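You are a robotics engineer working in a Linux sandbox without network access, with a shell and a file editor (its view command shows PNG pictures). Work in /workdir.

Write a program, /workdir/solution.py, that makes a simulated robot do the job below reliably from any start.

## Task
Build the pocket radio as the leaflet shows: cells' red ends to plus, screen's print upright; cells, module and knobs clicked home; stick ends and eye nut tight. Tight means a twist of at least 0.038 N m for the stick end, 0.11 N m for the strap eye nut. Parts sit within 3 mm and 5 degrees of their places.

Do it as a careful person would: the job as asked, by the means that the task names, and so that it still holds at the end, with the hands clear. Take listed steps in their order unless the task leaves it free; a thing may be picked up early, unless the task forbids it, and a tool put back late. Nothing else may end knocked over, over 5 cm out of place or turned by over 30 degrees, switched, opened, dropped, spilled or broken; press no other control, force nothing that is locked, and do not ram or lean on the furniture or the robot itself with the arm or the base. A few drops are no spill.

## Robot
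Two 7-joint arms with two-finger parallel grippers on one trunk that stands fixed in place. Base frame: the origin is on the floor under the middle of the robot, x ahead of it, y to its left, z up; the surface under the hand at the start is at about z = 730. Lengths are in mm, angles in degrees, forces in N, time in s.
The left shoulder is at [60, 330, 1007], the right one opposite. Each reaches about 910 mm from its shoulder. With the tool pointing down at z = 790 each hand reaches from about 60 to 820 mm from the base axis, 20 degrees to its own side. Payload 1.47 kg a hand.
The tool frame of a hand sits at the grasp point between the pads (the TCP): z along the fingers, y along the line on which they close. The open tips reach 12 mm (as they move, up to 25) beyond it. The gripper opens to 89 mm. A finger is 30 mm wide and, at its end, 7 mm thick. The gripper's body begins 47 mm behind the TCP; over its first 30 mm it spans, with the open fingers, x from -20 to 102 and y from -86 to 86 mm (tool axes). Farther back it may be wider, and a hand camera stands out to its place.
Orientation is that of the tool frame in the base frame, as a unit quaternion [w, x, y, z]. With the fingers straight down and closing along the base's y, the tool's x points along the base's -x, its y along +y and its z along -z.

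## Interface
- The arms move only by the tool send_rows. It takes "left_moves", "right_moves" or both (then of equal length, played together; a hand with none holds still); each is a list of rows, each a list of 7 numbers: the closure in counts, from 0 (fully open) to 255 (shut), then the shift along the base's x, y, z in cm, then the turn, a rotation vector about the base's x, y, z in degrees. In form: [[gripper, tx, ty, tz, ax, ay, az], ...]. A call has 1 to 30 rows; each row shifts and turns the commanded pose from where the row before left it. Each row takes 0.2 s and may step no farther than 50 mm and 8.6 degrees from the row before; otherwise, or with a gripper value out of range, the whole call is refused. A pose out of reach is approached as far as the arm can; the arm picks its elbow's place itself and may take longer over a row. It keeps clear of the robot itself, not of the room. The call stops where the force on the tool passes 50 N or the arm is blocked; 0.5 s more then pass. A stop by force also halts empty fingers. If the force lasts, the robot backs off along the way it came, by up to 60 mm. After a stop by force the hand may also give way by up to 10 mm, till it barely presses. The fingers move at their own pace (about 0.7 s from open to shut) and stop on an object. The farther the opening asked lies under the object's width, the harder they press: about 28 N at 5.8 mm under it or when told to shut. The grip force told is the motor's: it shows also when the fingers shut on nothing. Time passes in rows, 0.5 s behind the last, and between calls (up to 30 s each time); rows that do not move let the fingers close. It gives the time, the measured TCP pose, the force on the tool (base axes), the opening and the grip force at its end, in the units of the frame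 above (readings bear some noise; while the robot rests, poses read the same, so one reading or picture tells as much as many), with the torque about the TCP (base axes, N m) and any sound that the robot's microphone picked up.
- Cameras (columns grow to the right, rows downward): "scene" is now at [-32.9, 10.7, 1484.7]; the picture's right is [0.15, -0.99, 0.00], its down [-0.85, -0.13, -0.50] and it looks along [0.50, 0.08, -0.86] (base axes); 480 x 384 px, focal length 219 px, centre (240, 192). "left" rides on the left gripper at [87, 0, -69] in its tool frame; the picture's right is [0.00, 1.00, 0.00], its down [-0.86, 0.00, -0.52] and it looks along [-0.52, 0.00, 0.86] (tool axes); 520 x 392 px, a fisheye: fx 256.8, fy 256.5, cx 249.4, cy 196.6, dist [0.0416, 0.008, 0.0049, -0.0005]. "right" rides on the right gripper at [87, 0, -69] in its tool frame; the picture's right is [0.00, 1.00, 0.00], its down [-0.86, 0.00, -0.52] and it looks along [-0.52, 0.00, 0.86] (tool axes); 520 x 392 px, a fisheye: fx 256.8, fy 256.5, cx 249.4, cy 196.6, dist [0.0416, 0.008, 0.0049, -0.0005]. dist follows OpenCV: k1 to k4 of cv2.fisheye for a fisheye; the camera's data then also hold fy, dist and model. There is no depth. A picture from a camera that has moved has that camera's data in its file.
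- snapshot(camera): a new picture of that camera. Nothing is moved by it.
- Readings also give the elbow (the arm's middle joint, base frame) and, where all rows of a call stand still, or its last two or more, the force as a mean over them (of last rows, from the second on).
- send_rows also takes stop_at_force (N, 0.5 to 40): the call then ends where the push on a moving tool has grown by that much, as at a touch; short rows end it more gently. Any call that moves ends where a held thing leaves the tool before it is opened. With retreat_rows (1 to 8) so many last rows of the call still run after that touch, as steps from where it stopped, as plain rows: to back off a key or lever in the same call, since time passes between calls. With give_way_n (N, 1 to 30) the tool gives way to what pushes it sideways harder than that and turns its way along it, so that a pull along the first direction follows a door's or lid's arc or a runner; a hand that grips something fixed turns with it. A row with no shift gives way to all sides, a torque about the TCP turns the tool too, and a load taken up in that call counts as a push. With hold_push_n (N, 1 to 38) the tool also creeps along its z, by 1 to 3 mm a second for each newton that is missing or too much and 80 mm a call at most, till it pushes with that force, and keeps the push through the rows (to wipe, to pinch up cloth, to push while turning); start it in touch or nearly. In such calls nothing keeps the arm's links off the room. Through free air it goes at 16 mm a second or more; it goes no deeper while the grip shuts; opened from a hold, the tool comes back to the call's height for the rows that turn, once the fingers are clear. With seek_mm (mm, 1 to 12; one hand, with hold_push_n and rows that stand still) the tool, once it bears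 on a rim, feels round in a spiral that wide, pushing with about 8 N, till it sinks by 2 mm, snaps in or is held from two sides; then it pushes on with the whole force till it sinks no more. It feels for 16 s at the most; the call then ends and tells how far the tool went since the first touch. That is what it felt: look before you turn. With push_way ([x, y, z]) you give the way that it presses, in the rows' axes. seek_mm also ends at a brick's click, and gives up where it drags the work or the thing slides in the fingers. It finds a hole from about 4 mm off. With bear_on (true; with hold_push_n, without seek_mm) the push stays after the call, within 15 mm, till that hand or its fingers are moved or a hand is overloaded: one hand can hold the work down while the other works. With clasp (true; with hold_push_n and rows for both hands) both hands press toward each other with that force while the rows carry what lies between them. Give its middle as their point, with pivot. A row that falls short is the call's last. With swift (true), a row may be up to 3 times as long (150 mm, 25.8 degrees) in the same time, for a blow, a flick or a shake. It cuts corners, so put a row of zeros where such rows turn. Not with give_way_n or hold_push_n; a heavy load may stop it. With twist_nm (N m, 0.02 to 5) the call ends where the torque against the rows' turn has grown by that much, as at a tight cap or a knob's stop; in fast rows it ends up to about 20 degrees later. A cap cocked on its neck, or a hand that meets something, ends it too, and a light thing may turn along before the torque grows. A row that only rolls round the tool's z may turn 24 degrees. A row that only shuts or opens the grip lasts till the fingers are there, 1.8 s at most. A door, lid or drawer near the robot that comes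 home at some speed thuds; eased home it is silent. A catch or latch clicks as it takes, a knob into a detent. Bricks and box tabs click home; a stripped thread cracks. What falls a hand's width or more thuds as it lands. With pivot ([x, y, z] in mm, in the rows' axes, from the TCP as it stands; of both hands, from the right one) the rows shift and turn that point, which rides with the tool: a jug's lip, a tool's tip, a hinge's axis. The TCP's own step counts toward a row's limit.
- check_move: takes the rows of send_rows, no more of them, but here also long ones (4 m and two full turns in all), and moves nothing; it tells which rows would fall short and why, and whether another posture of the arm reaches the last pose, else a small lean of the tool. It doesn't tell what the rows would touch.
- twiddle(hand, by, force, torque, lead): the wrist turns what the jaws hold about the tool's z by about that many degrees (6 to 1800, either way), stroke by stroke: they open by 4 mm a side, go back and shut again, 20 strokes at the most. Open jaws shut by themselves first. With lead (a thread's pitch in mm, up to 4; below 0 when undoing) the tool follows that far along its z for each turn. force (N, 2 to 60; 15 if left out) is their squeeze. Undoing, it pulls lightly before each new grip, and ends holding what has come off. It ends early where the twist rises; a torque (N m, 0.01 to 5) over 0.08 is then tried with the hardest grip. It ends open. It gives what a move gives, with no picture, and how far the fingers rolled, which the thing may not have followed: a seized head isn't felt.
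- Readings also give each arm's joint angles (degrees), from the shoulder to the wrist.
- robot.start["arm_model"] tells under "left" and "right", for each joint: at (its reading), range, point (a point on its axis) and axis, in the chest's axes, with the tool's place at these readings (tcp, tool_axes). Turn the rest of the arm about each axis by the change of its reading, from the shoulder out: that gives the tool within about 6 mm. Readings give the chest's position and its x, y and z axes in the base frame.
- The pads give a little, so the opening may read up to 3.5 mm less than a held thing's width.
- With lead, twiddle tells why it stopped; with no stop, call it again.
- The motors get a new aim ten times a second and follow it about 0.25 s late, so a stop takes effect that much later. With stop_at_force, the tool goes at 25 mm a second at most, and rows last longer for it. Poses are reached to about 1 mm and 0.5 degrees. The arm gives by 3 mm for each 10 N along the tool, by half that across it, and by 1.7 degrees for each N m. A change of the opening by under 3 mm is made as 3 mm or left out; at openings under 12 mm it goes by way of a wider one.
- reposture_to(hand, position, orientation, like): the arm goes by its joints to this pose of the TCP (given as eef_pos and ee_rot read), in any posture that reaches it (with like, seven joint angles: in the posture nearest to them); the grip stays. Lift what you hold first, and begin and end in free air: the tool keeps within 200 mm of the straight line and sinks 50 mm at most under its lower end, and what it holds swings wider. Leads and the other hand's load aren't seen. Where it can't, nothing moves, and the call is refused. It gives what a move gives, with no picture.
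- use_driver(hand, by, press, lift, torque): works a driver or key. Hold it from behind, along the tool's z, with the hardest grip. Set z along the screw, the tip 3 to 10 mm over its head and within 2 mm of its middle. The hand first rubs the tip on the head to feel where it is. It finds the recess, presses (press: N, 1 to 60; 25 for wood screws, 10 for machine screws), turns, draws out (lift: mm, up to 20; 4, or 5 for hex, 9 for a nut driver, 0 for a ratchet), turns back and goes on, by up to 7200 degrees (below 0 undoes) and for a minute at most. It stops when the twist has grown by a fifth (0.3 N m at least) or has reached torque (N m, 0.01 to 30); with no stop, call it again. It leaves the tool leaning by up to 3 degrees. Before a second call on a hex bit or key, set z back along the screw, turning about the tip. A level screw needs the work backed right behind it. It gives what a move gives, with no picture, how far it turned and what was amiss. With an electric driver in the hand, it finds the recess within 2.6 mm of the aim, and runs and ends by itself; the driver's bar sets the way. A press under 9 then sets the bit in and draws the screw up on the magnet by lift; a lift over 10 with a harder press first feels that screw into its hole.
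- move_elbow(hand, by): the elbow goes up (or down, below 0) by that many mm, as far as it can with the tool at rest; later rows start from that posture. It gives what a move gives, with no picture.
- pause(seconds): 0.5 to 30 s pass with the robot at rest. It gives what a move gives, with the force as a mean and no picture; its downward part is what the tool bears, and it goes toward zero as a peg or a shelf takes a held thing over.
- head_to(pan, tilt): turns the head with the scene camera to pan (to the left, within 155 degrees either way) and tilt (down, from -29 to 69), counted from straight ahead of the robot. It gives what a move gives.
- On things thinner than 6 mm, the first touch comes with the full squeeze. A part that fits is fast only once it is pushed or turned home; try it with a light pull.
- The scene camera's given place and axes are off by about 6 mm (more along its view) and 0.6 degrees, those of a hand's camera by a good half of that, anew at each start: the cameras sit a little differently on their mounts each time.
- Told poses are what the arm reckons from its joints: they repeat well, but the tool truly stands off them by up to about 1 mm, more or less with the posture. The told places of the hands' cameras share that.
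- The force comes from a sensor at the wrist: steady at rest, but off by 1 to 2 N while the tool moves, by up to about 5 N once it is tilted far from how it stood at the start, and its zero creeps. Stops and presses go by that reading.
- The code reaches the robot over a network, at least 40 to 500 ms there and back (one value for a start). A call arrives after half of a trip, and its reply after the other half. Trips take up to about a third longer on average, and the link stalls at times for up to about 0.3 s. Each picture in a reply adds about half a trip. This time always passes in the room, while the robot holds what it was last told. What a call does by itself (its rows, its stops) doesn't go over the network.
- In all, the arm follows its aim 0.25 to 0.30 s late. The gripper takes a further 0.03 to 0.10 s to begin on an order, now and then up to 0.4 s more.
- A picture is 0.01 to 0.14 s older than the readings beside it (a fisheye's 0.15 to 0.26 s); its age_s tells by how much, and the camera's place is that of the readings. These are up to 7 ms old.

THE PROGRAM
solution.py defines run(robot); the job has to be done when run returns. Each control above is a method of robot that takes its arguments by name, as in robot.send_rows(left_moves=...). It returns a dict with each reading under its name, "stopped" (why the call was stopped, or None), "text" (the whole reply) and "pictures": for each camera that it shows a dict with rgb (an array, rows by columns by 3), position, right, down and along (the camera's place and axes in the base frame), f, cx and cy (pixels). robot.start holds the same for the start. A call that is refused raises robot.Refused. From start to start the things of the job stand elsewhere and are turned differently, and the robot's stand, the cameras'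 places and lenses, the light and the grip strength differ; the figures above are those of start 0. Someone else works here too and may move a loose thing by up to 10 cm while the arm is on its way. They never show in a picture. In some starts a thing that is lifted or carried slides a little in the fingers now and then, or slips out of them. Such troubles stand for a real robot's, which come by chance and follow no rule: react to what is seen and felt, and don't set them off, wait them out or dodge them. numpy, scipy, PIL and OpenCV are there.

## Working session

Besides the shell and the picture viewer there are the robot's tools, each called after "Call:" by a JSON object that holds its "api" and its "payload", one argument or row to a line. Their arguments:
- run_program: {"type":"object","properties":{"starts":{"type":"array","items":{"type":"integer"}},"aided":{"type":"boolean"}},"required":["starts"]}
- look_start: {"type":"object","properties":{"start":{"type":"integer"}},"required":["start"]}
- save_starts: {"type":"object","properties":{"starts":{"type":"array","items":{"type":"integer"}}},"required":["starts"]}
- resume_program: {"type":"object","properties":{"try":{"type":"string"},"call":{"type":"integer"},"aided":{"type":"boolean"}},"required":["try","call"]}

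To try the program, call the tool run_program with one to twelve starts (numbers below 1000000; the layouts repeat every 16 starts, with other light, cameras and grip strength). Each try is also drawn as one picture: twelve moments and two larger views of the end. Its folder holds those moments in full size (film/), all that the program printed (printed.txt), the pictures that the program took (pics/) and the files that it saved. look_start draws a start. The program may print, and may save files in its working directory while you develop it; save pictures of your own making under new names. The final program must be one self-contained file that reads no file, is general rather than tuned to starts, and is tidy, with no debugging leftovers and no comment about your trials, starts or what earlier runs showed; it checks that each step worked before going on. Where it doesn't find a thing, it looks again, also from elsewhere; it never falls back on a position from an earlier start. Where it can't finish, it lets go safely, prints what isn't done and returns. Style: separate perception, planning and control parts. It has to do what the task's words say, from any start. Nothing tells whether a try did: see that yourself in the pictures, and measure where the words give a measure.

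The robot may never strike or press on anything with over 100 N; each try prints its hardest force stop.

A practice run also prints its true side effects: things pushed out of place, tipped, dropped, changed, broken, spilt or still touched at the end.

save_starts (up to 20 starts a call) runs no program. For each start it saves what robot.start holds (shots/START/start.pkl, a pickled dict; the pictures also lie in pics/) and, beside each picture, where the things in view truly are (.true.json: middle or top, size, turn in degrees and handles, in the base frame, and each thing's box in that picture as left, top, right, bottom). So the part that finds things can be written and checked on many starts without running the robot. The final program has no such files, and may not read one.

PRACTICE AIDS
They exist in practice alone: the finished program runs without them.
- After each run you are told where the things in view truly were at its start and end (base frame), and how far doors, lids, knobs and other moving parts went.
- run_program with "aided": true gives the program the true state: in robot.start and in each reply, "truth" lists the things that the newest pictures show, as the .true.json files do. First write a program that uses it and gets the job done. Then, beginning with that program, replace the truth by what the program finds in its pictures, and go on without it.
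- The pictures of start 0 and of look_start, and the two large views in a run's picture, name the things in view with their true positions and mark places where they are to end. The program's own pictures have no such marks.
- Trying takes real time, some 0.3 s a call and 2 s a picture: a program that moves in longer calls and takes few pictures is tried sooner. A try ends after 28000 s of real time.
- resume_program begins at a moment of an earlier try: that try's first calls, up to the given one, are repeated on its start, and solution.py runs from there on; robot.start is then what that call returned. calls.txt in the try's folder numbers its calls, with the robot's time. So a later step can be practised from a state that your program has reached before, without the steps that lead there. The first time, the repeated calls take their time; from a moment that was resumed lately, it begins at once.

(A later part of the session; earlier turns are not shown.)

```bash
cd /workdir && cat src/d_calib.py src/e_fit.py src/f_find.py src/f_marks.py
```

```text
def find_shell(view, guess, half):
    """The dark back shell on its light board, within a window around the guess: its pose and a score."""
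    template = np.ones((91, 105), np.float32)
    template[12:-12, 12:-12] = 0
    best = -1.0, guess
    for yaw in range(-30, 31, 5):
        frame = guess @ turn(Z, yaw)
        patch = view.flattened(frame @ shift(z=6), np.add(half, (90, 104)), 0.5) @ np.float32([1, 0, -0.7])
        patch = np.log(np.maximum(patch, 0) + 25)
        contrast = cv2.matchTemplate(patch, template, cv2.TM_CCOEFF) / template.var() / template.size
        score, offset = peak(cv2.matchTemplate(patch, template, cv2.TM_CCOEFF_NORMED) * np.tanh(np.abs(contrast) * 2))
        best = max(best, (score, frame @ shift(*2 * offset)), key=lambda match: match[0])
    return best[::-1]


def mark_template(bars, half, scale):
    """A picture of a mark that is made of centred bars, each given by its half sizes."""
    xs, ys = (np.abs(np.arange(-round(h * scale), round(h * scale) + 1)) for h in half)
    ink = [np.outer(np.clip(a * scale - xs + 0.5, 0, 1), np.clip(b * scale - ys + 0.5, 0, 1)) for a, b in bars]
    return cv2.GaussianBlur(np.max(ink, 0).astype(np.float32), (0, 0), 0.45 * scale)


def match_mark(view, shell, mark, reach, scale=3):
    """How well a floor mark fits at each offset from the place where the shell's pose puts it."""
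    place, bars, half, tint = mark
    patch = view.flattened(shell @ shift(*place), np.add(half, reach), scale) @ np.float32(tint)
    if sum(tint) == 0:
        patch = cv2.GaussianBlur(patch - np.median(patch), (0, 0), 0.5 * scale)
        patch = np.maximum(patch - 0.15 * patch.max(), 0)
    return cv2.matchTemplate(patch, mark_template(bars, half, scale), cv2.TM_CCOEFF_NORMED)


def see_marks(view, shell, reach):
    """The floor marks that the view shows, as places on the shell and their pixels."""
    joint = sum(np.maximum(match_mark(view, shell, mark, reach, 1.5), 0) ** 2 for mark in FLOOR_MARKS)
    shell = shell @ shift(*peak(joint)[1] / 1.5)
    places, pixels = [], []
    for mark in FLOOR_MARKS:
        score, offset = peak(match_mark(view, shell, mark, 3))
        if score > 0.72:
            places.append(mark[0])
            pixels.append(view.project(apply(shell @ shift(*offset / 3), mark[0])))
    return np.reshape(places, (-1, 3)), np.reshape(pixels, (-1, 2))


def calibrate(views, shell):
    """Fits a hand camera's mount and the back shell's pose to the floor marks in several views.

    Returns the mount, the shell's pose and how many marks bear them out.
    """
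    def unpack(x):
        return nudged(CAMERA_IN_TOOL, x[:6]), shell @ shift(x[6], x[7]) @ turn(Z, x[8])

    def misses(x):
        mount, pose = unpack(x)
        slack = x[9:].reshape(-1, 6)
        return np.concatenate([view.project(apply(pose, places), nudged(view.tool, give) @ mount) - pixels
                               for view, give, (places, pixels) in zip(views, slack, seen)])

    spread = np.r_[[5.0] * 3, [0.6] * 3, 50, 50, 10, np.tile([0.35] * 3 + [0.06] * 3, len(views))]
    x = np.zeros(len(spread))
    for reach in (22, 4):
        seen = [see_marks(view, unpack(x)[1], reach) for view in views]
        x = least_squares(lambda x: np.r_[misses(x).ravel() / 0.2, x / spread], x, loss="soft_l1", x_scale=spread).x
        for view in views:
            view.camera = view.tool @ unpack(x)[0]
    return *unpack(x), int((norm(misses(x)) < 0.6).sum())


def edge_tensor(rgb):
    """Per pixel, how strongly the colour changes in each direction, apart from the local brightness."""
    mixed = rgb @ np.float32([[0.33, 1.1, 0.0], [0.34, -1.1, 1.0], [0.33, 0.0, -1.0]])
    mixed = cv2.GaussianBlur(mixed, (0, 0), 0.6)
    level = cv2.GaussianBlur(mixed[..., 0], (0, 0), 7)[..., None] + 25
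    gx, gy = (cv2.Sobel(mixed, cv2.CV_32F, *order, ksize=3, scale=1 / 8) / level for order in ((1, 0), (0, 1)))
    return np.dstack([(gx * gx).sum(2), (gx * gy).sum(2), (gy * gy).sum(2)])


def edge_strength(tensor, pixels, normals):
    """The strength of edges that run square to the normals; pixels is (points, samples, 2)."""
    xx, xy, yy = np.moveaxis(sample(tensor, pixels), -1, 0)
    nx, ny = normals.astype(np.float32).T[..., None]
    across = xx * nx * nx + 2 * xy * nx * ny + yy * ny * ny
    return np.sqrt(np.maximum(2 * across - xx - yy, 0))


def in_sight(view, points, blockers=()):
    """Which points lie in the picture and are not hidden by the gripper or the blockers."""
    pixels = view.project(points)
    height, width = view.rgb.shape[:2]
    seen = ((pixels > 4) & (pixels < (width - 5, height - 5))).all(1) & (norm(pixels - view.centre) < 290)
    for thing in [*blockers, view.gripper]:
        seen[seen] = ~thing.hides(points[seen], view.camera[:3, 3])
    return seen


def outline_in(view, thing, blockers=()):
    """The thing's visible edge points, with their pixels, their normals in the picture and their weights."""
    point, tangent, first, second = np.moveaxis(thing.shape.edges, 1, 0)
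    sight = unit(apply(thing.back, view.camera[:3, 3]) - point)
    facing = np.sort([(sight * first).sum(1), (sight * second).sum(1)], 0)
    rim = (facing[0] <= 0) & (facing[1] > 0)
    crease = (facing[0] > 0) & ((first * second).sum(1) < 0.5)
    chosen = np.flatnonzero(rim | crease)
    chosen = chosen[in_sight(view, apply(thing.pose, point[chosen]), [thing, *blockers])]
    points = apply(thing.pose, point[chosen])
    pixels = view.project(points)
    along = view.project(apply(thing.pose, point[chosen] + tangent[chosen])) - pixels
    return points, pixels, unit(along) @ [[0, 1], [-1, 0]], norm(along) * np.where(rim[chosen], 1.0, 0.5)


def edge_offsets(view, pixels, normals, reach):
    """How far along each normal the likeliest edge lies, and how clear it is, from 0 to 1."""
    steps = np.arange(-reach - 0.5, reach + 0.6, 0.5)
    profile = edge_strength(view.tensor(), pixels[:, None] + steps[:, None] * normals[:, None], normals)
    before, here, after = profile[:, :-2], profile[:, 1:-1], profile[:, 2:]
    merit = np.sqrt(here) * np.exp(-(steps[1:-1] / reach) ** 2) * (here > before) * (here >= after)
    best = np.arange(len(pixels)), merit.argmax(1)
    bend = np.minimum(before - 2 * here + after, -1e-9)[best]
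    offsets = steps[1:-1][best[1]] + 0.25 * np.clip((before - after)[best] / bend, -1, 1)
    return offsets, np.tanh(here[best] / 0.06) ** 2 * (merit[best] > 0)


def refine(thing, views, frame, spread, blockers=(), reaches=(4, 3, 2, 1.5)):
    """The thing, moved until its edges lie on those of the views, with its score.

    The spread tells how far its pose may be off, in shifts and turns along the frame's axes.
    """
    axes = np.kron(np.eye(2), frame[:3, :3])
    about, start, step = frame[:3, 3], thing.pose, np.zeros(6)
    for reach in reaches:
        slopes, offsets, weights = [np.zeros((0, 6))], [], []
        for view in views:
            points, pixels, normals, weight = outline_in(view, thing, blockers)
            if len(points):
                offset, clarity = edge_offsets(view, pixels, normals, reach)
                pull = np.transpose([((view.project(points + 0.1 * axis) - pixels) * normals).sum(1) * 10
                                     for axis in (X, Y, Z)])
                slopes.append(np.c_[pull, np.radians(np.cross(points - about, pull))] @ axes)
                offsets += [*offset]
                weights += [*(weight * clarity)]
        slopes, offsets, change = np.vstack(slopes), np.array(offsets), np.zeros(6)
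        for _ in range(4):
            trust = weights / (1 + ((offsets - slopes @ change) / (0.35 * reach)) ** 2)
            change = np.linalg.solve((slopes.T * trust) @ slopes + np.diag(np.power(spread, -2.0)),
                                     (slopes.T * trust) @ offsets - step * np.power(spread, -2.0))
        step += change
        thing = thing.at(nudged(start, axes @ step, about))
    thing.score = agreement(thing, views, blockers=blockers)[0]
    return thing


def agreement(thing, views, shifts=np.zeros((1, 3)), blockers=(), slack=0.0):
    """How well the views bear out the thing's edges and colours at each shift of its pose, from 0 to 1."""
    shape = thing.shape
    edges, most, colours = np.zeros(len(shifts)), 5.0, {}
    skin, outward = apply(thing.pose, shape.skin[:, 0]), shape.skin[:, 1] @ thing.pose[:3, :3].T
    for view in views:
        slides = view.project(thing.middle + shifts) - view.project(thing.middle)
        _, pixels, normals, weights = outline_in(view, thing, blockers)
        if len(pixels):
            blur = round(0.5 * slack * view.scale_at(thing.middle))
            edges += weights @ np.tanh(edge_strength(view.tensor(blur), pixels[:, None] + slides, normals) / 0.06)
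            most += weights.sum()
        chosen = np.flatnonzero((unit(view.camera[:3, 3] - skin) * outward).sum(1) > 0.25)
        chosen = chosen[in_sight(view, skin[chosen], [thing, *blockers])]
        for name in set(shape.colours[chosen]):
            pixels = view.project(skin[chosen[shape.colours[chosen] == name]])
            colours.setdefault(name, []).append(sample(view.colour(name), pixels[:, None] + slides))
    if not colours:
        return np.zeros(len(shifts))
    colours = [np.vstack(parts) for parts in colours.values()]
    return 0.6 * edges / most + 0.4 * np.average([c.mean(0) for c in colours], 0, [len(c) ** 0.5 for c in colours])


def on_bench(site, points, margin=0.0):
    centre, half = WORK_AREA
    return (np.abs(apply(inverse(site), points) - centre)[..., :2] < np.add(half, margin)).all(-1)


def candidates(kind, views, site, centre, half):
    """The places within a window where the kind's colours gather in a blob of its size, the best first."""
    frame = placed(site, (*centre[:2], BOARD_Z + kind.shape.middle[2]))
    half = np.add(half, 2 * kind.blob) // 2 * 2
    cells = np.stack(np.meshgrid(*(np.arange(-h, h + 1, 8.0) for h in half), [0.0], indexing="ij"), -1)
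    points = apply(frame, cells.reshape(-1, 3))
    totals, cover = 0.0, 0.02
    for view in views:
        weight = in_sight(view, points) * on_bench(site, points, 8) * unit(view.camera[:3, 3] - points)[:, 2] ** 4
        maps = np.dstack([view.flattened(frame, half, 0.5, view.colour(name)) for name in kind.colours])
        weight = cv2.resize(weight.reshape(cells.shape[:2]), maps.shape[1::-1])[..., None]
        totals, cover = totals + weight * maps, cover + weight
    main, *beside = np.moveaxis(totals / cover, -1, 0)
    inner, outer = (cv2.GaussianBlur(main, (0, 0), kind.blob * factor) for factor in (0.35, 0.9))
    response = inner - outer
    for layer in beside:
        response *= np.tanh(cv2.GaussianBlur(layer, (0, 0), 0.6 * kind.blob) / 0.05)
    tops = np.argwhere((response >= cv2.dilate(response, np.ones((kind.blob | 1,) * 2))) & (response > 0.015))
    places = [top * 2.0 - half for top in sorted(tops, key=lambda top: -response[tuple(top)])]
    return [apply(frame, (*place, 0)) for place in places if (np.abs(place) <= half - 2 * kind.blob + 2).all()]


def restings(shape, orientation, place, ground):
    """The poses in which the shape could lie about this place: level, or leaning where the ground steps."""
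    pose = shift(*place[:2]) @ orientation @ shift(*-shape.middle)
    points = apply(pose, shape.edges[:, 0])
    points = points[points[:, 2] < points[:, 2].min() + 6]
    slopes = np.mgrid[-0.45:0.46:0.05, -0.45:0.46:0.05].reshape(2, -1).T
    found = {}
    for offset in (0 * X, 6 * X, -6 * X, 6 * Y, -6 * Y):
        heights = ground(points + offset)
        choice = slopes if np.ptp(heights) else np.zeros((1, 2))
        lifts = ((heights - points[:, 2]) - choice @ (points - place)[:, :2].T).max(1)
        best = np.argmin(lifts + 0.5 * norm(choice))
        lean = swing(Z, np.r_[-choice[best], 1])
        key = (*np.round(lean / 8), round(lifts[best] / 4))
        found.setdefault(key, nudged(pose, np.r_[0, 0, lifts[best], lean], np.r_[place[:2], 0]))
    return list(found.values())


def best_guess(thing, poses, views, blockers, slack):
    """The thing at each of the poses, shifted to where it roughly fits the views; the best first."""
    steps = np.arange(-5, 6) * max(slack * 0.7, 1.6)
    shifts = np.array([(x, y, 0) for x in steps for y in steps])
    guesses = []
    for pose in poses:
        scores = agreement(thing.at(pose), views, shifts, blockers, slack)
        guesses.append(Thing(thing.shape, shift(*shifts[scores.argmax()]) @ pose, thing.kind, scores.max()))
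    return sorted(guesses, key=lambda guess: -guess.score)


def examine(kind, views, place, ground, blockers):
    """The likeliest pose of a part near this place."""
    shape, slack = kind.shape, max(kind.shape.radius / 12, 1.5)
    poses = [pose for rest, period in kind.rests for yaw in range(0, max(period, 1), 10 if shape.radius > 20 else 20)
             for pose in restings(shape, turn(Z, yaw) @ rest, place, ground)]
    guesses = best_guess(Thing(shape, UPRIGHT, kind), poses, views, blockers, slack)
    fits = [settle(guess, views, blockers, slack) for guess in guesses[:5]]
    return settle(max(fits, key=lambda fit: fit.score + 0.015 * is_level(fit)), views, blockers)


def is_level(thing):
    return np.abs(thing.pose[2, :3]).max() > 0.9999


def settle(thing, views, blockers, slack=1.0):
    """Refines the pose of a lying part. Its height and lean are left alone if it is level or seen only once."""
    scale = max(view.scale_at(thing.middle) for view in views)
    spread = [3, 3, 0.01, 0.01, 0.01, 12] if is_level(thing) or len(views) < 2 else [3, 3, 2, 6, 6, 12]
    reaches = np.geomspace(max(1.5 * slack * scale, 2.5), 1.5, 5).round(1)
    thing = refine(thing, views, shift(*thing.middle), spread, blockers, reaches)
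    if thing.shape is CELL:
        across, along = thing.pose[:3, :2].T
        thing = thing.at(nudged(thing.pose, np.r_[0, 0, 0, swing(across, unit(np.cross(along, Z)))]))
    return thing


def fit_in_hand(thing, view):
    """The pose of a held part. Of a small one, the view tells only how far it has slid down."""
    radius = thing.shape.radius
    spread = (3, 0.3, 2, 0.2, 3, 0.2) if radius > 36 else (0.03, 0.03, 2, 0.03, 3 if radius > 30 else 0.03, 0.03)
    fits = [refine(thing.at(shift(z=-slide) @ thing.pose), [view], view.tool @ shift(z=20), spread, reaches=(8, 5, 3, 2, 1.5))
            for slide in (0, 3, 6, 9, -3)]
    return max(fits, key=lambda fit: fit.score - 0.006 * norm(fit.middle - thing.middle))


def clutter(thing, views):
    """From 0 to 1, how far the picture around a part shows the part's own colour instead of the ground."""
    values = [np.ones(1)]
    for view in views:
        hull = cv2.convexHull(view.project(thing.points()).astype(np.float32))
        outside = np.ones(view.rgb.shape[:2], np.uint8)
        cv2.fillConvexPoly(outside, np.round(16 * hull).astype(np.int32), 0, cv2.LINE_8, 4)
        distance = cv2.distanceTransform(outside, cv2.DIST_L2, 3)
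        ring = (distance > 1.5) & (distance < 1.5 + 4 * view.scale_at(thing.middle))
        values.append((view.colour(thing.kind.colours[0])[ring] + 2 / view.ground[ring]) / 2)
    return np.concatenate(values).mean()


def best_views(views, place, blockers):
    """Up to three views that show a place best."""
    around = np.r_[place[None], place + np.c_[disc(10), np.full(12, 4)]]
    merits = [in_sight(view, around, blockers).mean() ** 2 * view.scale_at(place) for view in views]
    return [views[i] for i in np.argsort(merits)[::-1][:3] if merits[i] > 0.15 * max(merits)]


class World:
    """What is known of the workplace: its fixed things, the radio as built so far and the loose parts.

    ghosts: fits that a closer look didn't bear out. wanted: the kind that is searched for most keenly.
    lenience: by how much its score may fall short. strayed: whether it may have come to lie on the radio.
    """

    def __init__(self, site):
        self.site = site
        self.strips, self.jig = Thing(STRIPS, site), Thing(JIG, site)
        self.floor = [Thing(BENCH, site), Thing(BOARD, site), self.strips, self.jig]
        self.surroundings = Thing(SURROUNDINGS, site)
        self.radio, self.loose, self.ghosts, self.boxes = [], [], [], []
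        self.wanted, self.lenience, self.strayed = None, 0.0, False
        for thing in self.floor:
            self.bear_on(thing)
        self.build_in(Thing(BACK_SHELL, site))

    def bear_on(self, thing):
        """Takes the thing's wider solids as ground on which a part may lie."""
        for solid in thing.shape.solids:
            corners = apply(inverse(self.site) @ thing.pose, solid.corners)
            if np.ptp(corners, axis=0)[:2].prod() > 100:
                self.boxes.append((corners.min(0), corners.max(0)))

    def build_in(self, thing):
        self.radio.append(thing)
        self.bear_on(thing)

    def expect(self, kind):
        """Turns to the next part."""
        self.wanted, self.lenience, self.strayed = kind, 0.0, False
        self.surroundings = Thing(SURROUNDINGS, self.site)

    def seat(self, step):
        return self.radio[0].pose @ shift(*step.seat)

    def track(self, views, blockers=()):
        """Follows the radio, which has some play in its jig, by the outline of its upper shell."""
        shell = next((thing for thing in self.radio if thing.shape is FACE_SHELL), self.radio[0])
        blockers = [self.jig, *blockers, *(thing for thing in self.radio if thing is not shell)]
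        spread = 1, 1, 0.01, 0.01, 0.01, 0.5
        fit = refine(shell, views, shell.pose, spread, blockers)
        if fit.score < 0.7:
            guess = best_guess(shell, [nudged(shell.pose, np.r_[0, 0, 0, yaw * Z]) for yaw in (0, -2, 2, -4, 4)],
                               views, blockers, 2.5)[0]
            pushed = refine(guess, views, guess.pose, spread, blockers)
            fit = pushed if pushed.score > max(fit.score + 0.15, 0.7) else fit
        if fit.score > 0.55:
            self.radio = [thing.at(fit.pose @ shell.back @ thing.pose) for thing in self.radio]

    def allow_for(self, thing):
        """A part that lies close to where the leaflet may stand shows that it stands farther back."""
        self.surroundings = Thing(SURROUNDINGS, self.site)
        overlap = 15 - thing.gap([self.surroundings], 15)
        self.surroundings = Thing(SURROUNDINGS, self.site @ shift(min(overlap, LEAFLET_PLAY) * self.strayed))

    def ground(self, points):
        """The height of what lies fixed under each point."""
        local, (low, high) = apply(inverse(self.site), points)[:, None, :2], np.moveaxis(self.boxes, 1, 0)
        over = ((local > low[:, :2]) & (local < high[:, :2])).all(2)
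        return BOARD_Z + np.where(over, high[:, 2], BENCH_Z - BOARD_Z).max(1)

    def lacking(self, kind, loose=None):
        """How many parts of the kind are neither built in nor known to lie somewhere."""
        known = self.radio + (self.loose if loose is None else loose)
        return sum(step.kind is kind for step in STEPS) - sum(thing.kind is kind for thing in known)

    def others(self, thing):
        return self.radio + [other for other in self.loose if other is not thing]

    def near(self, place, things, reach):
        return [thing for thing in things if norm((thing.middle - place)[:2]) < reach + thing.shape.radius]

    def review(self, views, suspect):
        """Finds the suspect anew, and the parts around it if they have been moved."""
        hints = [suspect]
        for thing in self.near(suspect.middle, self.loose, 120):
            blockers = self.others(thing)
            seeing = [view for view in views if in_sight(view, thing.middle[None], blockers)[0]]
            if thing is not suspect and seeing and settle(thing, seeing, blockers).score < thing.kind.sure:
                hints.append(thing)
        self.loose = [thing for thing in self.loose if thing not in hints]
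        self.search(views, suspect.middle, (140, 140), hints)

    def search(self, views, centre, half, hints=()):
        """Adds the lacking parts that the views show within a window; the hints are tried first.

        A small part is tried as each of the small kinds, so that the best explanation wins.
        """
        known, fits = self.loose, []
        for kind in KINDS.values():
            count = max(self.lacking(kind, known), int(kind.symmetry == ROUND and self.lacking(kind, []) > 0))
            wanted = kind is self.wanted
            larger = [thing for thing in self.loose if thing in known or thing.shape.radius > 1.6 * kind.shape.radius]
            taken = larger + ([Thing(SURROUNDINGS, self.site @ shift(LEAFLET_PLAY))] if wanted and self.strayed
                              else [self.jig, *self.radio, self.surroundings])
            places = self.places(kind, views, centre, half, hints, taken) if count > 0 else []
            for place in places[:count + (10 if wanted else 3)]:
                fit = self.try_place(kind, views, place, self.radio + larger, taken)
                if fit and fit.score > kind.sure - wanted * self.lenience:
                    fits.append(fit)
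                    count -= int(fit.score > kind.sure + 0.13)
                if count == 0:
                    break
            self.loose = []
            for fit in sorted(known + fits, key=lambda fit: fit.kind.sure - fit.score):
                if self.lacking(fit.kind) > 0 and (fit in known or fit.gap(self.loose, 0) > -3):
                    self.loose.append(fit)

    def places(self, kind, views, centre, half, hints, taken):
        """Where a part of the kind may lie, the likeliest place first."""
        hinted = [hint.middle for hint in hints if hint.kind is kind]
        shunned = hinted + [ghost.middle for ghost in self.ghosts if ghost.kind is kind]
        return hinted + [place for place in candidates(kind, views, self.site, centre, half)
                         if all(norm((place - other)[:2]) > 9 for other in shunned) and self.is_free(place, taken)]

    def try_place(self, kind, views, place, things, taken):
        """The part near a place if it lies free there, sticks in nothing fixed and is mostly in plain view."""
        blockers = self.near(place, things, 70 + kind.shape.radius)
        views = best_views(views, place, blockers)
        if not views:
            return None
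        fit = examine(kind, views, place, self.ground, blockers)
        fit.score -= 0.6 * clutter(fit, views) if self.is_free(fit.middle, self.radio) else 0.17
        plain, whole = (sum(outline_in(view, fit, hiding)[3].sum() for view in views) for hiding in (blockers, []))
        free = self.is_free(fit.middle, taken) and fit.gap(taken + self.radio[1:], 0) > -3
        return fit if free and plain > 0.5 * whole else None

    def is_free(self, place, things):
        column = np.array([(*place[:2], z) for z in range(735, 780, 8)])
        return on_bench(self.site, place) and all(thing.clearance(column).min() > 1 for thing in things)


def telling_face(thing):
    """The frame of the face that tells which way up a part is, with z pointing out of it."""
    return thing.pose @ (shift(z=thing.shape.corners[:, 2].max()) if thing.kind.ribbed else turn(X, 180))


def marking(thing, view):
    """How clearly the telling face shows its ribs or its bore, 1 being borderline; None if it isn't in view."""
    face, size = telling_face(thing), thing.shape.corners.max(0)[:2]
    if unit(view.camera[:3, 3] - face[:3, 3]) @ face[:3, 2] < 0.4 or not in_sight(view, face[None, :3, 3])[0]:
        return None
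    if thing.kind.ribbed:
        profile = np.log(view.flattened(face, size - 2.5, 3).mean(2) + 10).mean(0, keepdims=True)
        return (profile - cv2.GaussianBlur(profile, (0, 0), 5))[:, 3:-3].std() / 0.02
    patch = cv2.GaussianBlur(view.flattened(face, size + 2, 3, view.tints)[..., 2], (0, 0), 1.0)
    ring = np.round(3 * disc(thing.kind.bore / 2 + size[0])).astype(int)
    dip = np.min([np.roll(patch, step, (0, 1)) for step in ring], 0, initial=-0.1) - patch
    middle = len(patch) // 2
    return dip[middle - 5:middle + 6, middle - 5:middle + 6].max() / 0.23


def lookalikes(thing):
    """The poses of a part that have the same outline as this one."""
    middle = thing.shape.middle
    angles = (0, 90, 180, 270) if thing.kind.ribbed else (0, 180)
    return [thing.at(thing.pose @ shift(*middle) @ turn(X, angle) @ shift(*-middle)) for angle in angles]
```

```bash
cd /workdir && cat src/g_arm.py src/h_grasp.py
```

```text
# ======================================================================================
# Planning
# ======================================================================================

CRUISE_Z = 858.0
TRANSIT_Z = 890.0
TIP_LEAN = -15.0
STAND_LEAN = 69.0


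def hand_at(tool, opening):
    return Thing(hand_shape(round(opening)), tool)


def line(start, end, step=40.0):
    """Poses on the straight way from one pose to the other, at most a step and a row's turn apart."""
    way = np.r_[end[:3, 3] - start[:3, 3], turn_between(start, end)]
    count = int(max(norm(way[:3]) / step, norm(way[3:]) / 8)) + 1
    return [nudged(start, way * fraction) for fraction in np.linspace(0, 1, count + 1)]


def raised(tool, height=CRUISE_Z):
    return placed(tool, (*tool[:2, 3], max(tool[2, 3], height)))


class Arm:
    """The kinematics of one arm, with the elbow up and, as far as it can be, in the plane of shoulder and hand."""

    def __init__(self, start, side):
        model = start["arm_model"][side]
        chest, tool = np.eye(4), np.eye(4)
        chest[:3] = np.transpose([*start["chest axes"], start["chest position"]])
        tool[:3] = np.transpose([*model["tool_axes"], model["tcp"]])
        self.side, self.sign = side, 1 if side == "left" else -1
        self.readings, self.tool = np.array(model["at"]), chest @ tool
        self.points, self.axes = apply(chest, model["point"]), unit(model["axis"] @ chest[:3, :3].T)
        self.limits = np.add(model["range"], (6, -6))
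        self.limits[3] = 40, 176

    def forward(self, joints):
        """The tool's pose, and a point on each joint's axis with that axis."""
        pose, points, axes = np.eye(4), [], []
        for point, axis, angle in zip(self.points, self.axes, joints - self.readings):
            points.append(apply(pose, point))
            axes.append(pose[:3, :3] @ axis)
            link = turn(axis, angle)
            pose = pose @ placed(link, point - link[:3, :3] @ point)
        return pose @ self.tool, np.array(points), np.array(axes)

    def polar(self, position):
        """The distance and the bearing of a position from the shoulder."""
        offset = (position - self.points[0])[:2]
        return norm(offset), heading(offset)

    def pose_at(self, distance, bearing, height, yaw, lean=np.zeros(3)):
        position = self.points[0, :2] + distance * turn(Z, bearing)[:2, 0]
        return shift(*position, height) @ turn(lean) @ turn(Z, yaw) @ DOWN

    def coordinates(self, tool, wrist=None):
        """What pose_at takes for this pose; the yaw is wound as far as the last joint is."""
        distance, bearing = self.polar(tool[:3, 3])
        lean = swing(-Z, tool[:3, 2])
        usual = bearing + self.sign * (180 + (wrist or 0))
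        yaw = usual + wrapped(heading(-(turn(-lean) @ tool)[:3, 0]) - usual)
        return np.r_[distance, bearing, tool[2, 3], yaw, lean]

    def wrist_angle(self, tool):
        """Roughly where the last joint stands for this pose."""
        _, bearing, _, yaw = self.coordinates(tool)[:4]
        return self.sign * (yaw - bearing) - 180

    def posture(self, tool):
        """The joint angles for a pose, or None if it is out of reach."""
        bearing = self.polar(tool[:3, 3])[1]
        wanted = np.array([-self.sign * bearing, 10, 0, 120, 0, 50, np.clip(self.wrist_angle(tool), -160, 160)])
        joints = wanted
        for count in range(70):
            pose, points, axes = self.forward(joints)
            miss = np.r_[(tool[:3, 3] - pose[:3, 3]) / 5, turn_between(pose, tool)]
            if count > 15 and norm(miss) < 0.1:
                return joints
            slopes = np.r_[np.radians(np.cross(axes, pose[:3, 3] - points).T) / 5, axes.T]
            if count > 15:
                slopes = slopes * ((joints > self.limits[:, 0]) & (joints < self.limits[:, 1]))
            back = slopes.T @ np.linalg.inv(slopes @ slopes.T + 1e-3 * np.eye(6))
            change = back @ miss + (count < 15) * 0.3 * (np.eye(7) - back @ slopes) @ (wanted - joints)
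            joints = np.clip(joints + change / max(1, np.abs(change).max() / 20), *self.limits.T)
        return None

    def path(self, start, start_wrist, end, end_wrist, step=40.0):
        """Poses a row apart that lead round the shoulder from one pose to the other."""
        first, last = self.coordinates(start, start_wrist), self.coordinates(end, end_wrist)
        span = last - first
        length = norm([span[0], np.radians(span[1]) * max(first[0], last[0]), span[2]])
        count = int(max(length / step, (abs(span[3]) + norm(span[4:])) / 8)) + 1
        return [self.pose_at(*values[:4], values[4:]) for values in np.linspace(first, last, count + 1)]


def levelled(thing):
    """The thing as it would lie on level ground: its steepest axis vertical."""
    axes = thing.pose[:3, :3].T
    steepest = axes[np.abs(axes[:, 2]).argmax()]
    return thing.at(nudged(thing.pose, np.r_[0, 0, 0, swing(steepest * np.sign(steepest[2]), Z)], thing.middle))


def stands(thing):
    return thing.pose[2, 2] > 0.85


def is_round(thing):
    return thing.kind.symmetry == ROUND


def fingertips_at(pose, width):
    """The tool's pose when the middle of its fingertips is at the pose."""
    return pose @ shift(z=-finger_reach(width))


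def building_grasps(thing):
    """Tool poses and widths by which a standing part can go straight into the radio."""
    turns = range(0, 360, min(thing.kind.symmetry, 180))
    return [(fingertips_at(thing.pose @ shift(*place) @ turn(Z, yaw + extra) @ DOWN, width), width)
            for place, yaw, width in thing.kind.grips for extra in turns if stands(thing)]


def level_directions(thing):
    """The level directions along which the jaws can take a part."""
    if is_round(thing) and abs(thing.pose[2, 2]) > 0.85:
        return [turn(Z, yaw)[:3, 0] for yaw in range(0, 360, 45)]
    axes = thing.pose[:3, :3].T
    first = axes[2] if abs(axes[2, 2]) < 0.85 else axes[1]
    return [turn(Z, heading(first) + yaw)[:3, 0] for yaw in range(0, 360, 90)]


def tipping_grasps(thing):
    """Grasps from which a quarter turn stands a lying part up, or lays down one that is on its head.

    The end that is to go down juts out beside the fingers, and the camera is on the other side.
    """
    if stands(thing):
        return []
    points, grasps = thing.points(), []
    low, high = points[:, 2].min(), points[:, 2].max()
    on_head = thing.pose[2, 2] < -0.85
    for way in level_directions(thing)[:None if on_head else 1]:
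        width, axis = np.ptp(points @ np.cross(Z, way)), way if on_head else thing.pose[:3, 2]
        for lift in {0, max(high - low - 19, 0)}:
            corner = np.r_[thing.middle[:2], low + lift + 11]
            corner += way * ((points @ axis).min() + 6.5 - corner @ axis) / (way @ axis)
            pose = shift(*corner) @ turn(Z, heading(way) + 180) @ turn(Y, TIP_LEAN) @ DOWN @ shift(10, 0, 5)
            grasps.append((fingertips_at(pose, width), width))
    return [grasp for grasp in grasps if grasp[1] < 70]


def carrying_grasps(thing):
    """Grasps that only serve to bring a part to a better place."""
    points, grasps = thing.points(), building_grasps(thing)
    low, high = np.percentile(apply(thing.pose, thing.shape.solids[0].corners)[:, 2], (0, 100))
    for way in level_directions(thing):
        across = np.cross(Z, way)
        width, most = np.ptp(points @ across), min(np.ptp(points @ way) / 2, 24)
        for offset, height in itertools.product((0, -most, most), {low + 2, max(high - 12, low + 2)}):
            pose = shift(*(thing.middle + offset * way)[:2], height) @ turn(Z, heading(way)) @ DOWN
            if width < 70:
                grasps.append((fingertips_at(pose, width), width))
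    leaning = [(shift(z=2.6) @ tool @ shift(z=finger_reach(width)) @ turn(Y, lean) @ shift(z=-finger_reach(width)), width)
               for tool, width in grasps for lean in (-15, 15) if high - low > 17]
    return grasps + leaning


@dataclasses.dataclass(eq=False)
class Plan:
    """How one arm takes a part and where it brings it: into its seat, or else down on a better place."""

    arm: Arm
    thing: Thing
    pick: np.ndarray
    width: float
    opening: float
    cost: float
    end: np.ndarray = None
    builds: bool = False

    def hover(self):
        """The pose from which the open fingers go straight down over the part."""
        nearest = apply(inverse(self.pick), self.thing.points())[:, 2].min()
        return self.pick @ shift(z=nearest - finger_reach(self.opening) - 10)


class Planner:
    """Chooses arm, grasp and destination. After failures it is given some chance, so that it tries other ways."""

    def __init__(self, world, arms):
        self.world, self.arms = world, arms
        self.active, self.chance = None, 0.0
        self.random = np.random.default_rng(0)

    def jitter(self):
        return self.chance * self.random.random()

    def plan(self, thing, step):
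        """The best next move for a part, or None."""
        others = self.world.others(thing)
        return (self.building(thing, step, others) or self.moving(thing, tipping_grasps, step, others)
                or self.moving(thing, carrying_grasps, step, others))

    def strain(self, arm, tool):
        """A cost for working near the limits of an arm."""
        return (max(abs(arm.polar(tool[:3, 3])[0] - 470) - 170, 0) + max(abs(arm.wrist_angle(tool)) - 140, 0)
                + 0.5 * max(-arm.sign * tool[1, 3], 0))

    def reaches(self, arm, tool):
        """Whether the arm gets to the pose from above, with its wrist clear of bench, leaflet and trunk."""
        joints = arm.posture(tool) if arm.sign * tool[1, 3] > -220 else None
        if joints is None or arm.posture(raised(tool)) is None:
            return False
        forearm = np.linspace(*arm.forward(joints)[1][[3, 5]], 5)
        return (forearm[:, 2].min() > BOARD_Z + 100 and self.world.surroundings.clearance(forearm).min() > 55
                and norm(apply(tool, (0, 0, -250))[:2]) > 262 - self.chance / 4)

    def room(self, tool, opening, others):
        """How far the hand stays from other things; below zero if it meets one or the ground."""
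        hand = hand_at(tool, opening)
        if hand.gap(self.world.floor, 1) < 0.3:
            return -1.0
        return hand.gap([self.world.surroundings, *self.world.near(tool[:3, 3], others, 130)], 8)

    def picks(self, thing, grasps, others, arms):
        """The plans for taking a part that have room and are within reach, the best first."""
        plans = []
        for tool, width in grasps:
            for margin in (14, 10, 7):
                plan = Plan(None, thing, tool, width, width + margin, 0)
                room = self.room(tool, plan.opening, others)
                if room > 1.5 and min(self.room(tool, width, others), self.room(plan.hover(), plan.opening, others)) > 1:
                    tip = apply(tool, (0, 0, finger_reach(width))) - thing.middle
                    cost = (12 * (14 - margin) + 12 * (8 - room) + 2 * norm(tip[:2]) + 10 * tip[2]
                            + 2 * norm(swing(-Z, tool[:3, 2])))
                    plans += [dataclasses.replace(plan, arm=arm, cost=cost + self.strain(arm, tool) + self.jitter()
                                                  + 30 * (arm is not self.active)) for arm in arms]
                    break
        return (plan for plan in sorted(plans, key=lambda plan: plan.cost) if self.reaches(plan.arm, plan.pick))

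    def leads(self, plan, end):
        """Whether the arm gets from the pick to the end pose, past the leaflet."""
        arm = plan.arm
        if not self.reaches(arm, end):
            return False
        path = arm.path(raised(plan.pick), arm.posture(plan.pick)[6], raised(end), arm.posture(end)[6])
        return all(hand_at(tool, plan.width).gap([self.world.surroundings], 5) > 2 for tool in path[::2])

    def builders(self, step):
        """The arms that can work at the step's seat."""
        tip = self.world.seat(step) @ shift(*step.kind.grips[0][0])
        return [arm for arm in self.arms if arm.polar(tip[:3, 3])[0] < 709 and arm.sign * tip[1, 3] > -220]

    def building(self, thing, step, others):
        """A plan that takes the part straight to its seat."""
        for plan in self.picks(thing, building_grasps(thing), others, self.builders(step)):
            ends = [end for end, width in building_grasps(thing.at(self.world.seat(step)))
                    if width == plan.width and self.same_hold(plan, thing.at(self.world.seat(step)), end)]
            wrist = plan.arm.wrist_angle
            ends.sort(key=lambda end: self.strain(plan.arm, end) + 0.1 * abs(wrist(end) - wrist(plan.pick)) + self.jitter())
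            for end in ends:
                if hand_at(end, plan.opening).gap([self.world.surroundings], 5) > 2 and self.leads(plan, end):
                    return dataclasses.replace(plan, end=end, builds=True)
        return None

    @staticmethod
    def same_hold(plan, seated, end):
        """Whether the part, held as in the plan, lies rightly in its seat with the fingers where they have room."""
        carried = seated.back @ end @ inverse(plan.pick) @ plan.thing.pose
        closing = (seated.back @ end)[:3, 1]
        return (norm(carried[:3, 3]) < 1 and abs(wrapped(heading(carried[:3, 1]) - 90, seated.kind.symmetry)) < 2
                and (is_round(seated) or any(abs(closing @ turn(Z, yaw)[:3, 1]) > 0.99 for _, yaw, _ in seated.kind.grips)))

    def moving(self, thing, grasps_of, step, others):
        """A plan that sets the part down where the next move is possible."""
        tipping = grasps_of is tipping_grasps
        for plan in itertools.islice(self.picks(thing, grasps_of(thing), others, self.arms), 4):
            for spot in self.spots(plan, step, others):
                for end, landed in self.set_downs(plan, spot, tipping):
                    if (landed.gap([self.world.jig, *others], 9) > 8 and self.room(end, plan.opening, others) > 4
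                            and self.leads(plan, end) and self.leads_on(landed, step, others)):
                        return dataclasses.replace(plan, end=end)
        return None

    def leads_on(self, thing, step, others):
        if stands(thing):
            return self.building(thing, step, others) is not None
        return any(self.picks(thing, tipping_grasps(thing), others, self.arms))

    def spots(self, plan, step, others):
        """Some free places on the board that both the carrying and a building arm reach, the best first."""
        world, radius = self.world, plan.thing.shape.radius
        local = np.array([(x, y, 1.5) for x in range(-160, 91, 15) for y in range(-290, 291, 15)])
        spots = apply(world.site, local)
        room = np.min([thing.clearance(spots * (1, 1, 0) + (0, 0, z)) for thing in [world.jig, world.strips, *others]
                       for z in (BOARD_Z + 1.5, BOARD_Z + 6)], 0, initial=radius + 35,
                      where=np.arange(2 * len(others) + 4)[:, None] != 3)
        room = np.minimum(room, 15 + (np.array([150, 320]) - np.abs(local[:, :2] + (35, 0))).min(1))
        stretch = [np.maximum(np.abs(norm((spots - arm.points[0])[:, :2]) - 460) - 120, 0)
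                   + np.maximum(-arm.sign * spots[:, 1] - 100, 0) for arm in [plan.arm, *self.builders(step)]]
        cost = (stretch[0] + np.min(stretch[1:], 0, initial=1e3) - 6 * room + 0.1 * norm(spots - plan.thing.middle)
                + self.chance * self.random.random(len(spots)))
        chosen = []
        for spot in spots[cost.argsort()]:
            if len(chosen) < 8 and all(norm(spot - other) > 40 for other in chosen):
                chosen.append(spot)
        return chosen

    def set_downs(self, plan, spot, tipping):
        """Tool poses that set the held part on the spot, each with the part as it will then lie."""
        arm, thing = plan.arm, plan.thing
        held = inverse(plan.pick) @ thing.pose
        if tipping:
            bearing = arm.polar(spot)[1]
            poses = [turn(Z, bearing + arm.sign * yaw) @ turn(Y, STAND_LEAN) @ DOWN @ held for yaw in (88, 72, 105)]
        else:
            level = levelled(thing).pose
            square = heading(level_directions(thing)[0])
            poses = [turn(Z, yaw - square) @ level for yaw in range(0, 360, 30)]
            poses.sort(key=lambda pose: abs(wrapped(heading(pose[:3, 1]) - heading(level[:3, 1]))) + self.jitter())
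        for pose in poses:
            lowered = self.on_ground(thing.at(pose), spot)
            yield lowered.pose @ inverse(held), self.on_ground(levelled(lowered), spot)

    def on_ground(self, thing, spot):
        """The thing, moved without turning until it rests over the spot."""
        thing = thing.at(shift(*spot - thing.middle) @ thing.pose)
        points = thing.points()
        return thing.at(shift(z=(self.world.ground(points) - points[:, 2]).max()) @ thing.pose)

    def looker(self, thing, step):
        """The arm that should look at a part: the one that is likely to take it."""
        plan = self.plan(thing, step)
        return plan.arm if plan else min(self.arms, key=lambda arm: arm.polar(thing.middle)[0])

    def look_pose(self, arm, place, height, twist, lean=0.0):
        """A pose over the place, or as near to it as the arm gets, with the camera turned by the twist."""
        distance, bearing = arm.polar(place)
        for most in range(700, 560, -20):
            tool = arm.pose_at(np.clip(distance, 250, most), bearing, height, bearing + arm.sign * twist) @ turn(Y, lean)
            if arm.posture(tool) is not None and hand_at(tool, WIDEST).gap([self.world.surroundings], 5) > 2:
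                break
        return tool

    def face_look_pose(self, arm, thing):
        """A pose from which the camera sees the part's telling face from low down, or None."""
        face = telling_face(thing)
        for distance in (52, 75, 100):
            tool = shift(*face[:3, 3]) @ turn(Z, heading(-face[:3, 2])) @ turn(Y, TIP_LEAN) @ DOWN @ shift(z=-distance)
            if self.room(tool, WIDEST, self.world.radio + self.world.loose) > 4 and self.reaches(arm, tool):
                return tool
        return None

    def survey_poses(self, arm):
        """Poses from which the camera covers the arm's half of the work area."""
        for x, y in ((30, 110), (-130, 110), (-130, 330), (30, 330)):
            place = apply(self.world.site, (x, arm.sign * y, 0)) + self.chance * self.random.uniform(-0.3, 0.3, 3)
            yield self.look_pose(arm, place, 895, 20 + 0.3 * self.jitter(), 15)


def seated(thing, seat):
    """The pose in the seat that is nearest to the part's, where its symmetry leaves a choice."""
    period = 1e-6 if is_round(thing) else thing.kind.symmetry
    level = nudged(thing.pose, np.r_[0, 0, 0, swing(thing.pose[:3, 2], seat[:3, 2])])
    yaw = heading((inverse(seat) @ level)[:3, 0])
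    return seat @ turn(Z, yaw - wrapped(yaw, period))


def misfit(thing, seat):
    """How far a part is beside and above its seat, and by what angle it is turned out of it."""
    offset = thing.pose[:3, 3] - seat[:3, 3]
    return norm(offset[:2]), offset[2], norm(turn_between(seated(thing, seat), thing.pose))
```

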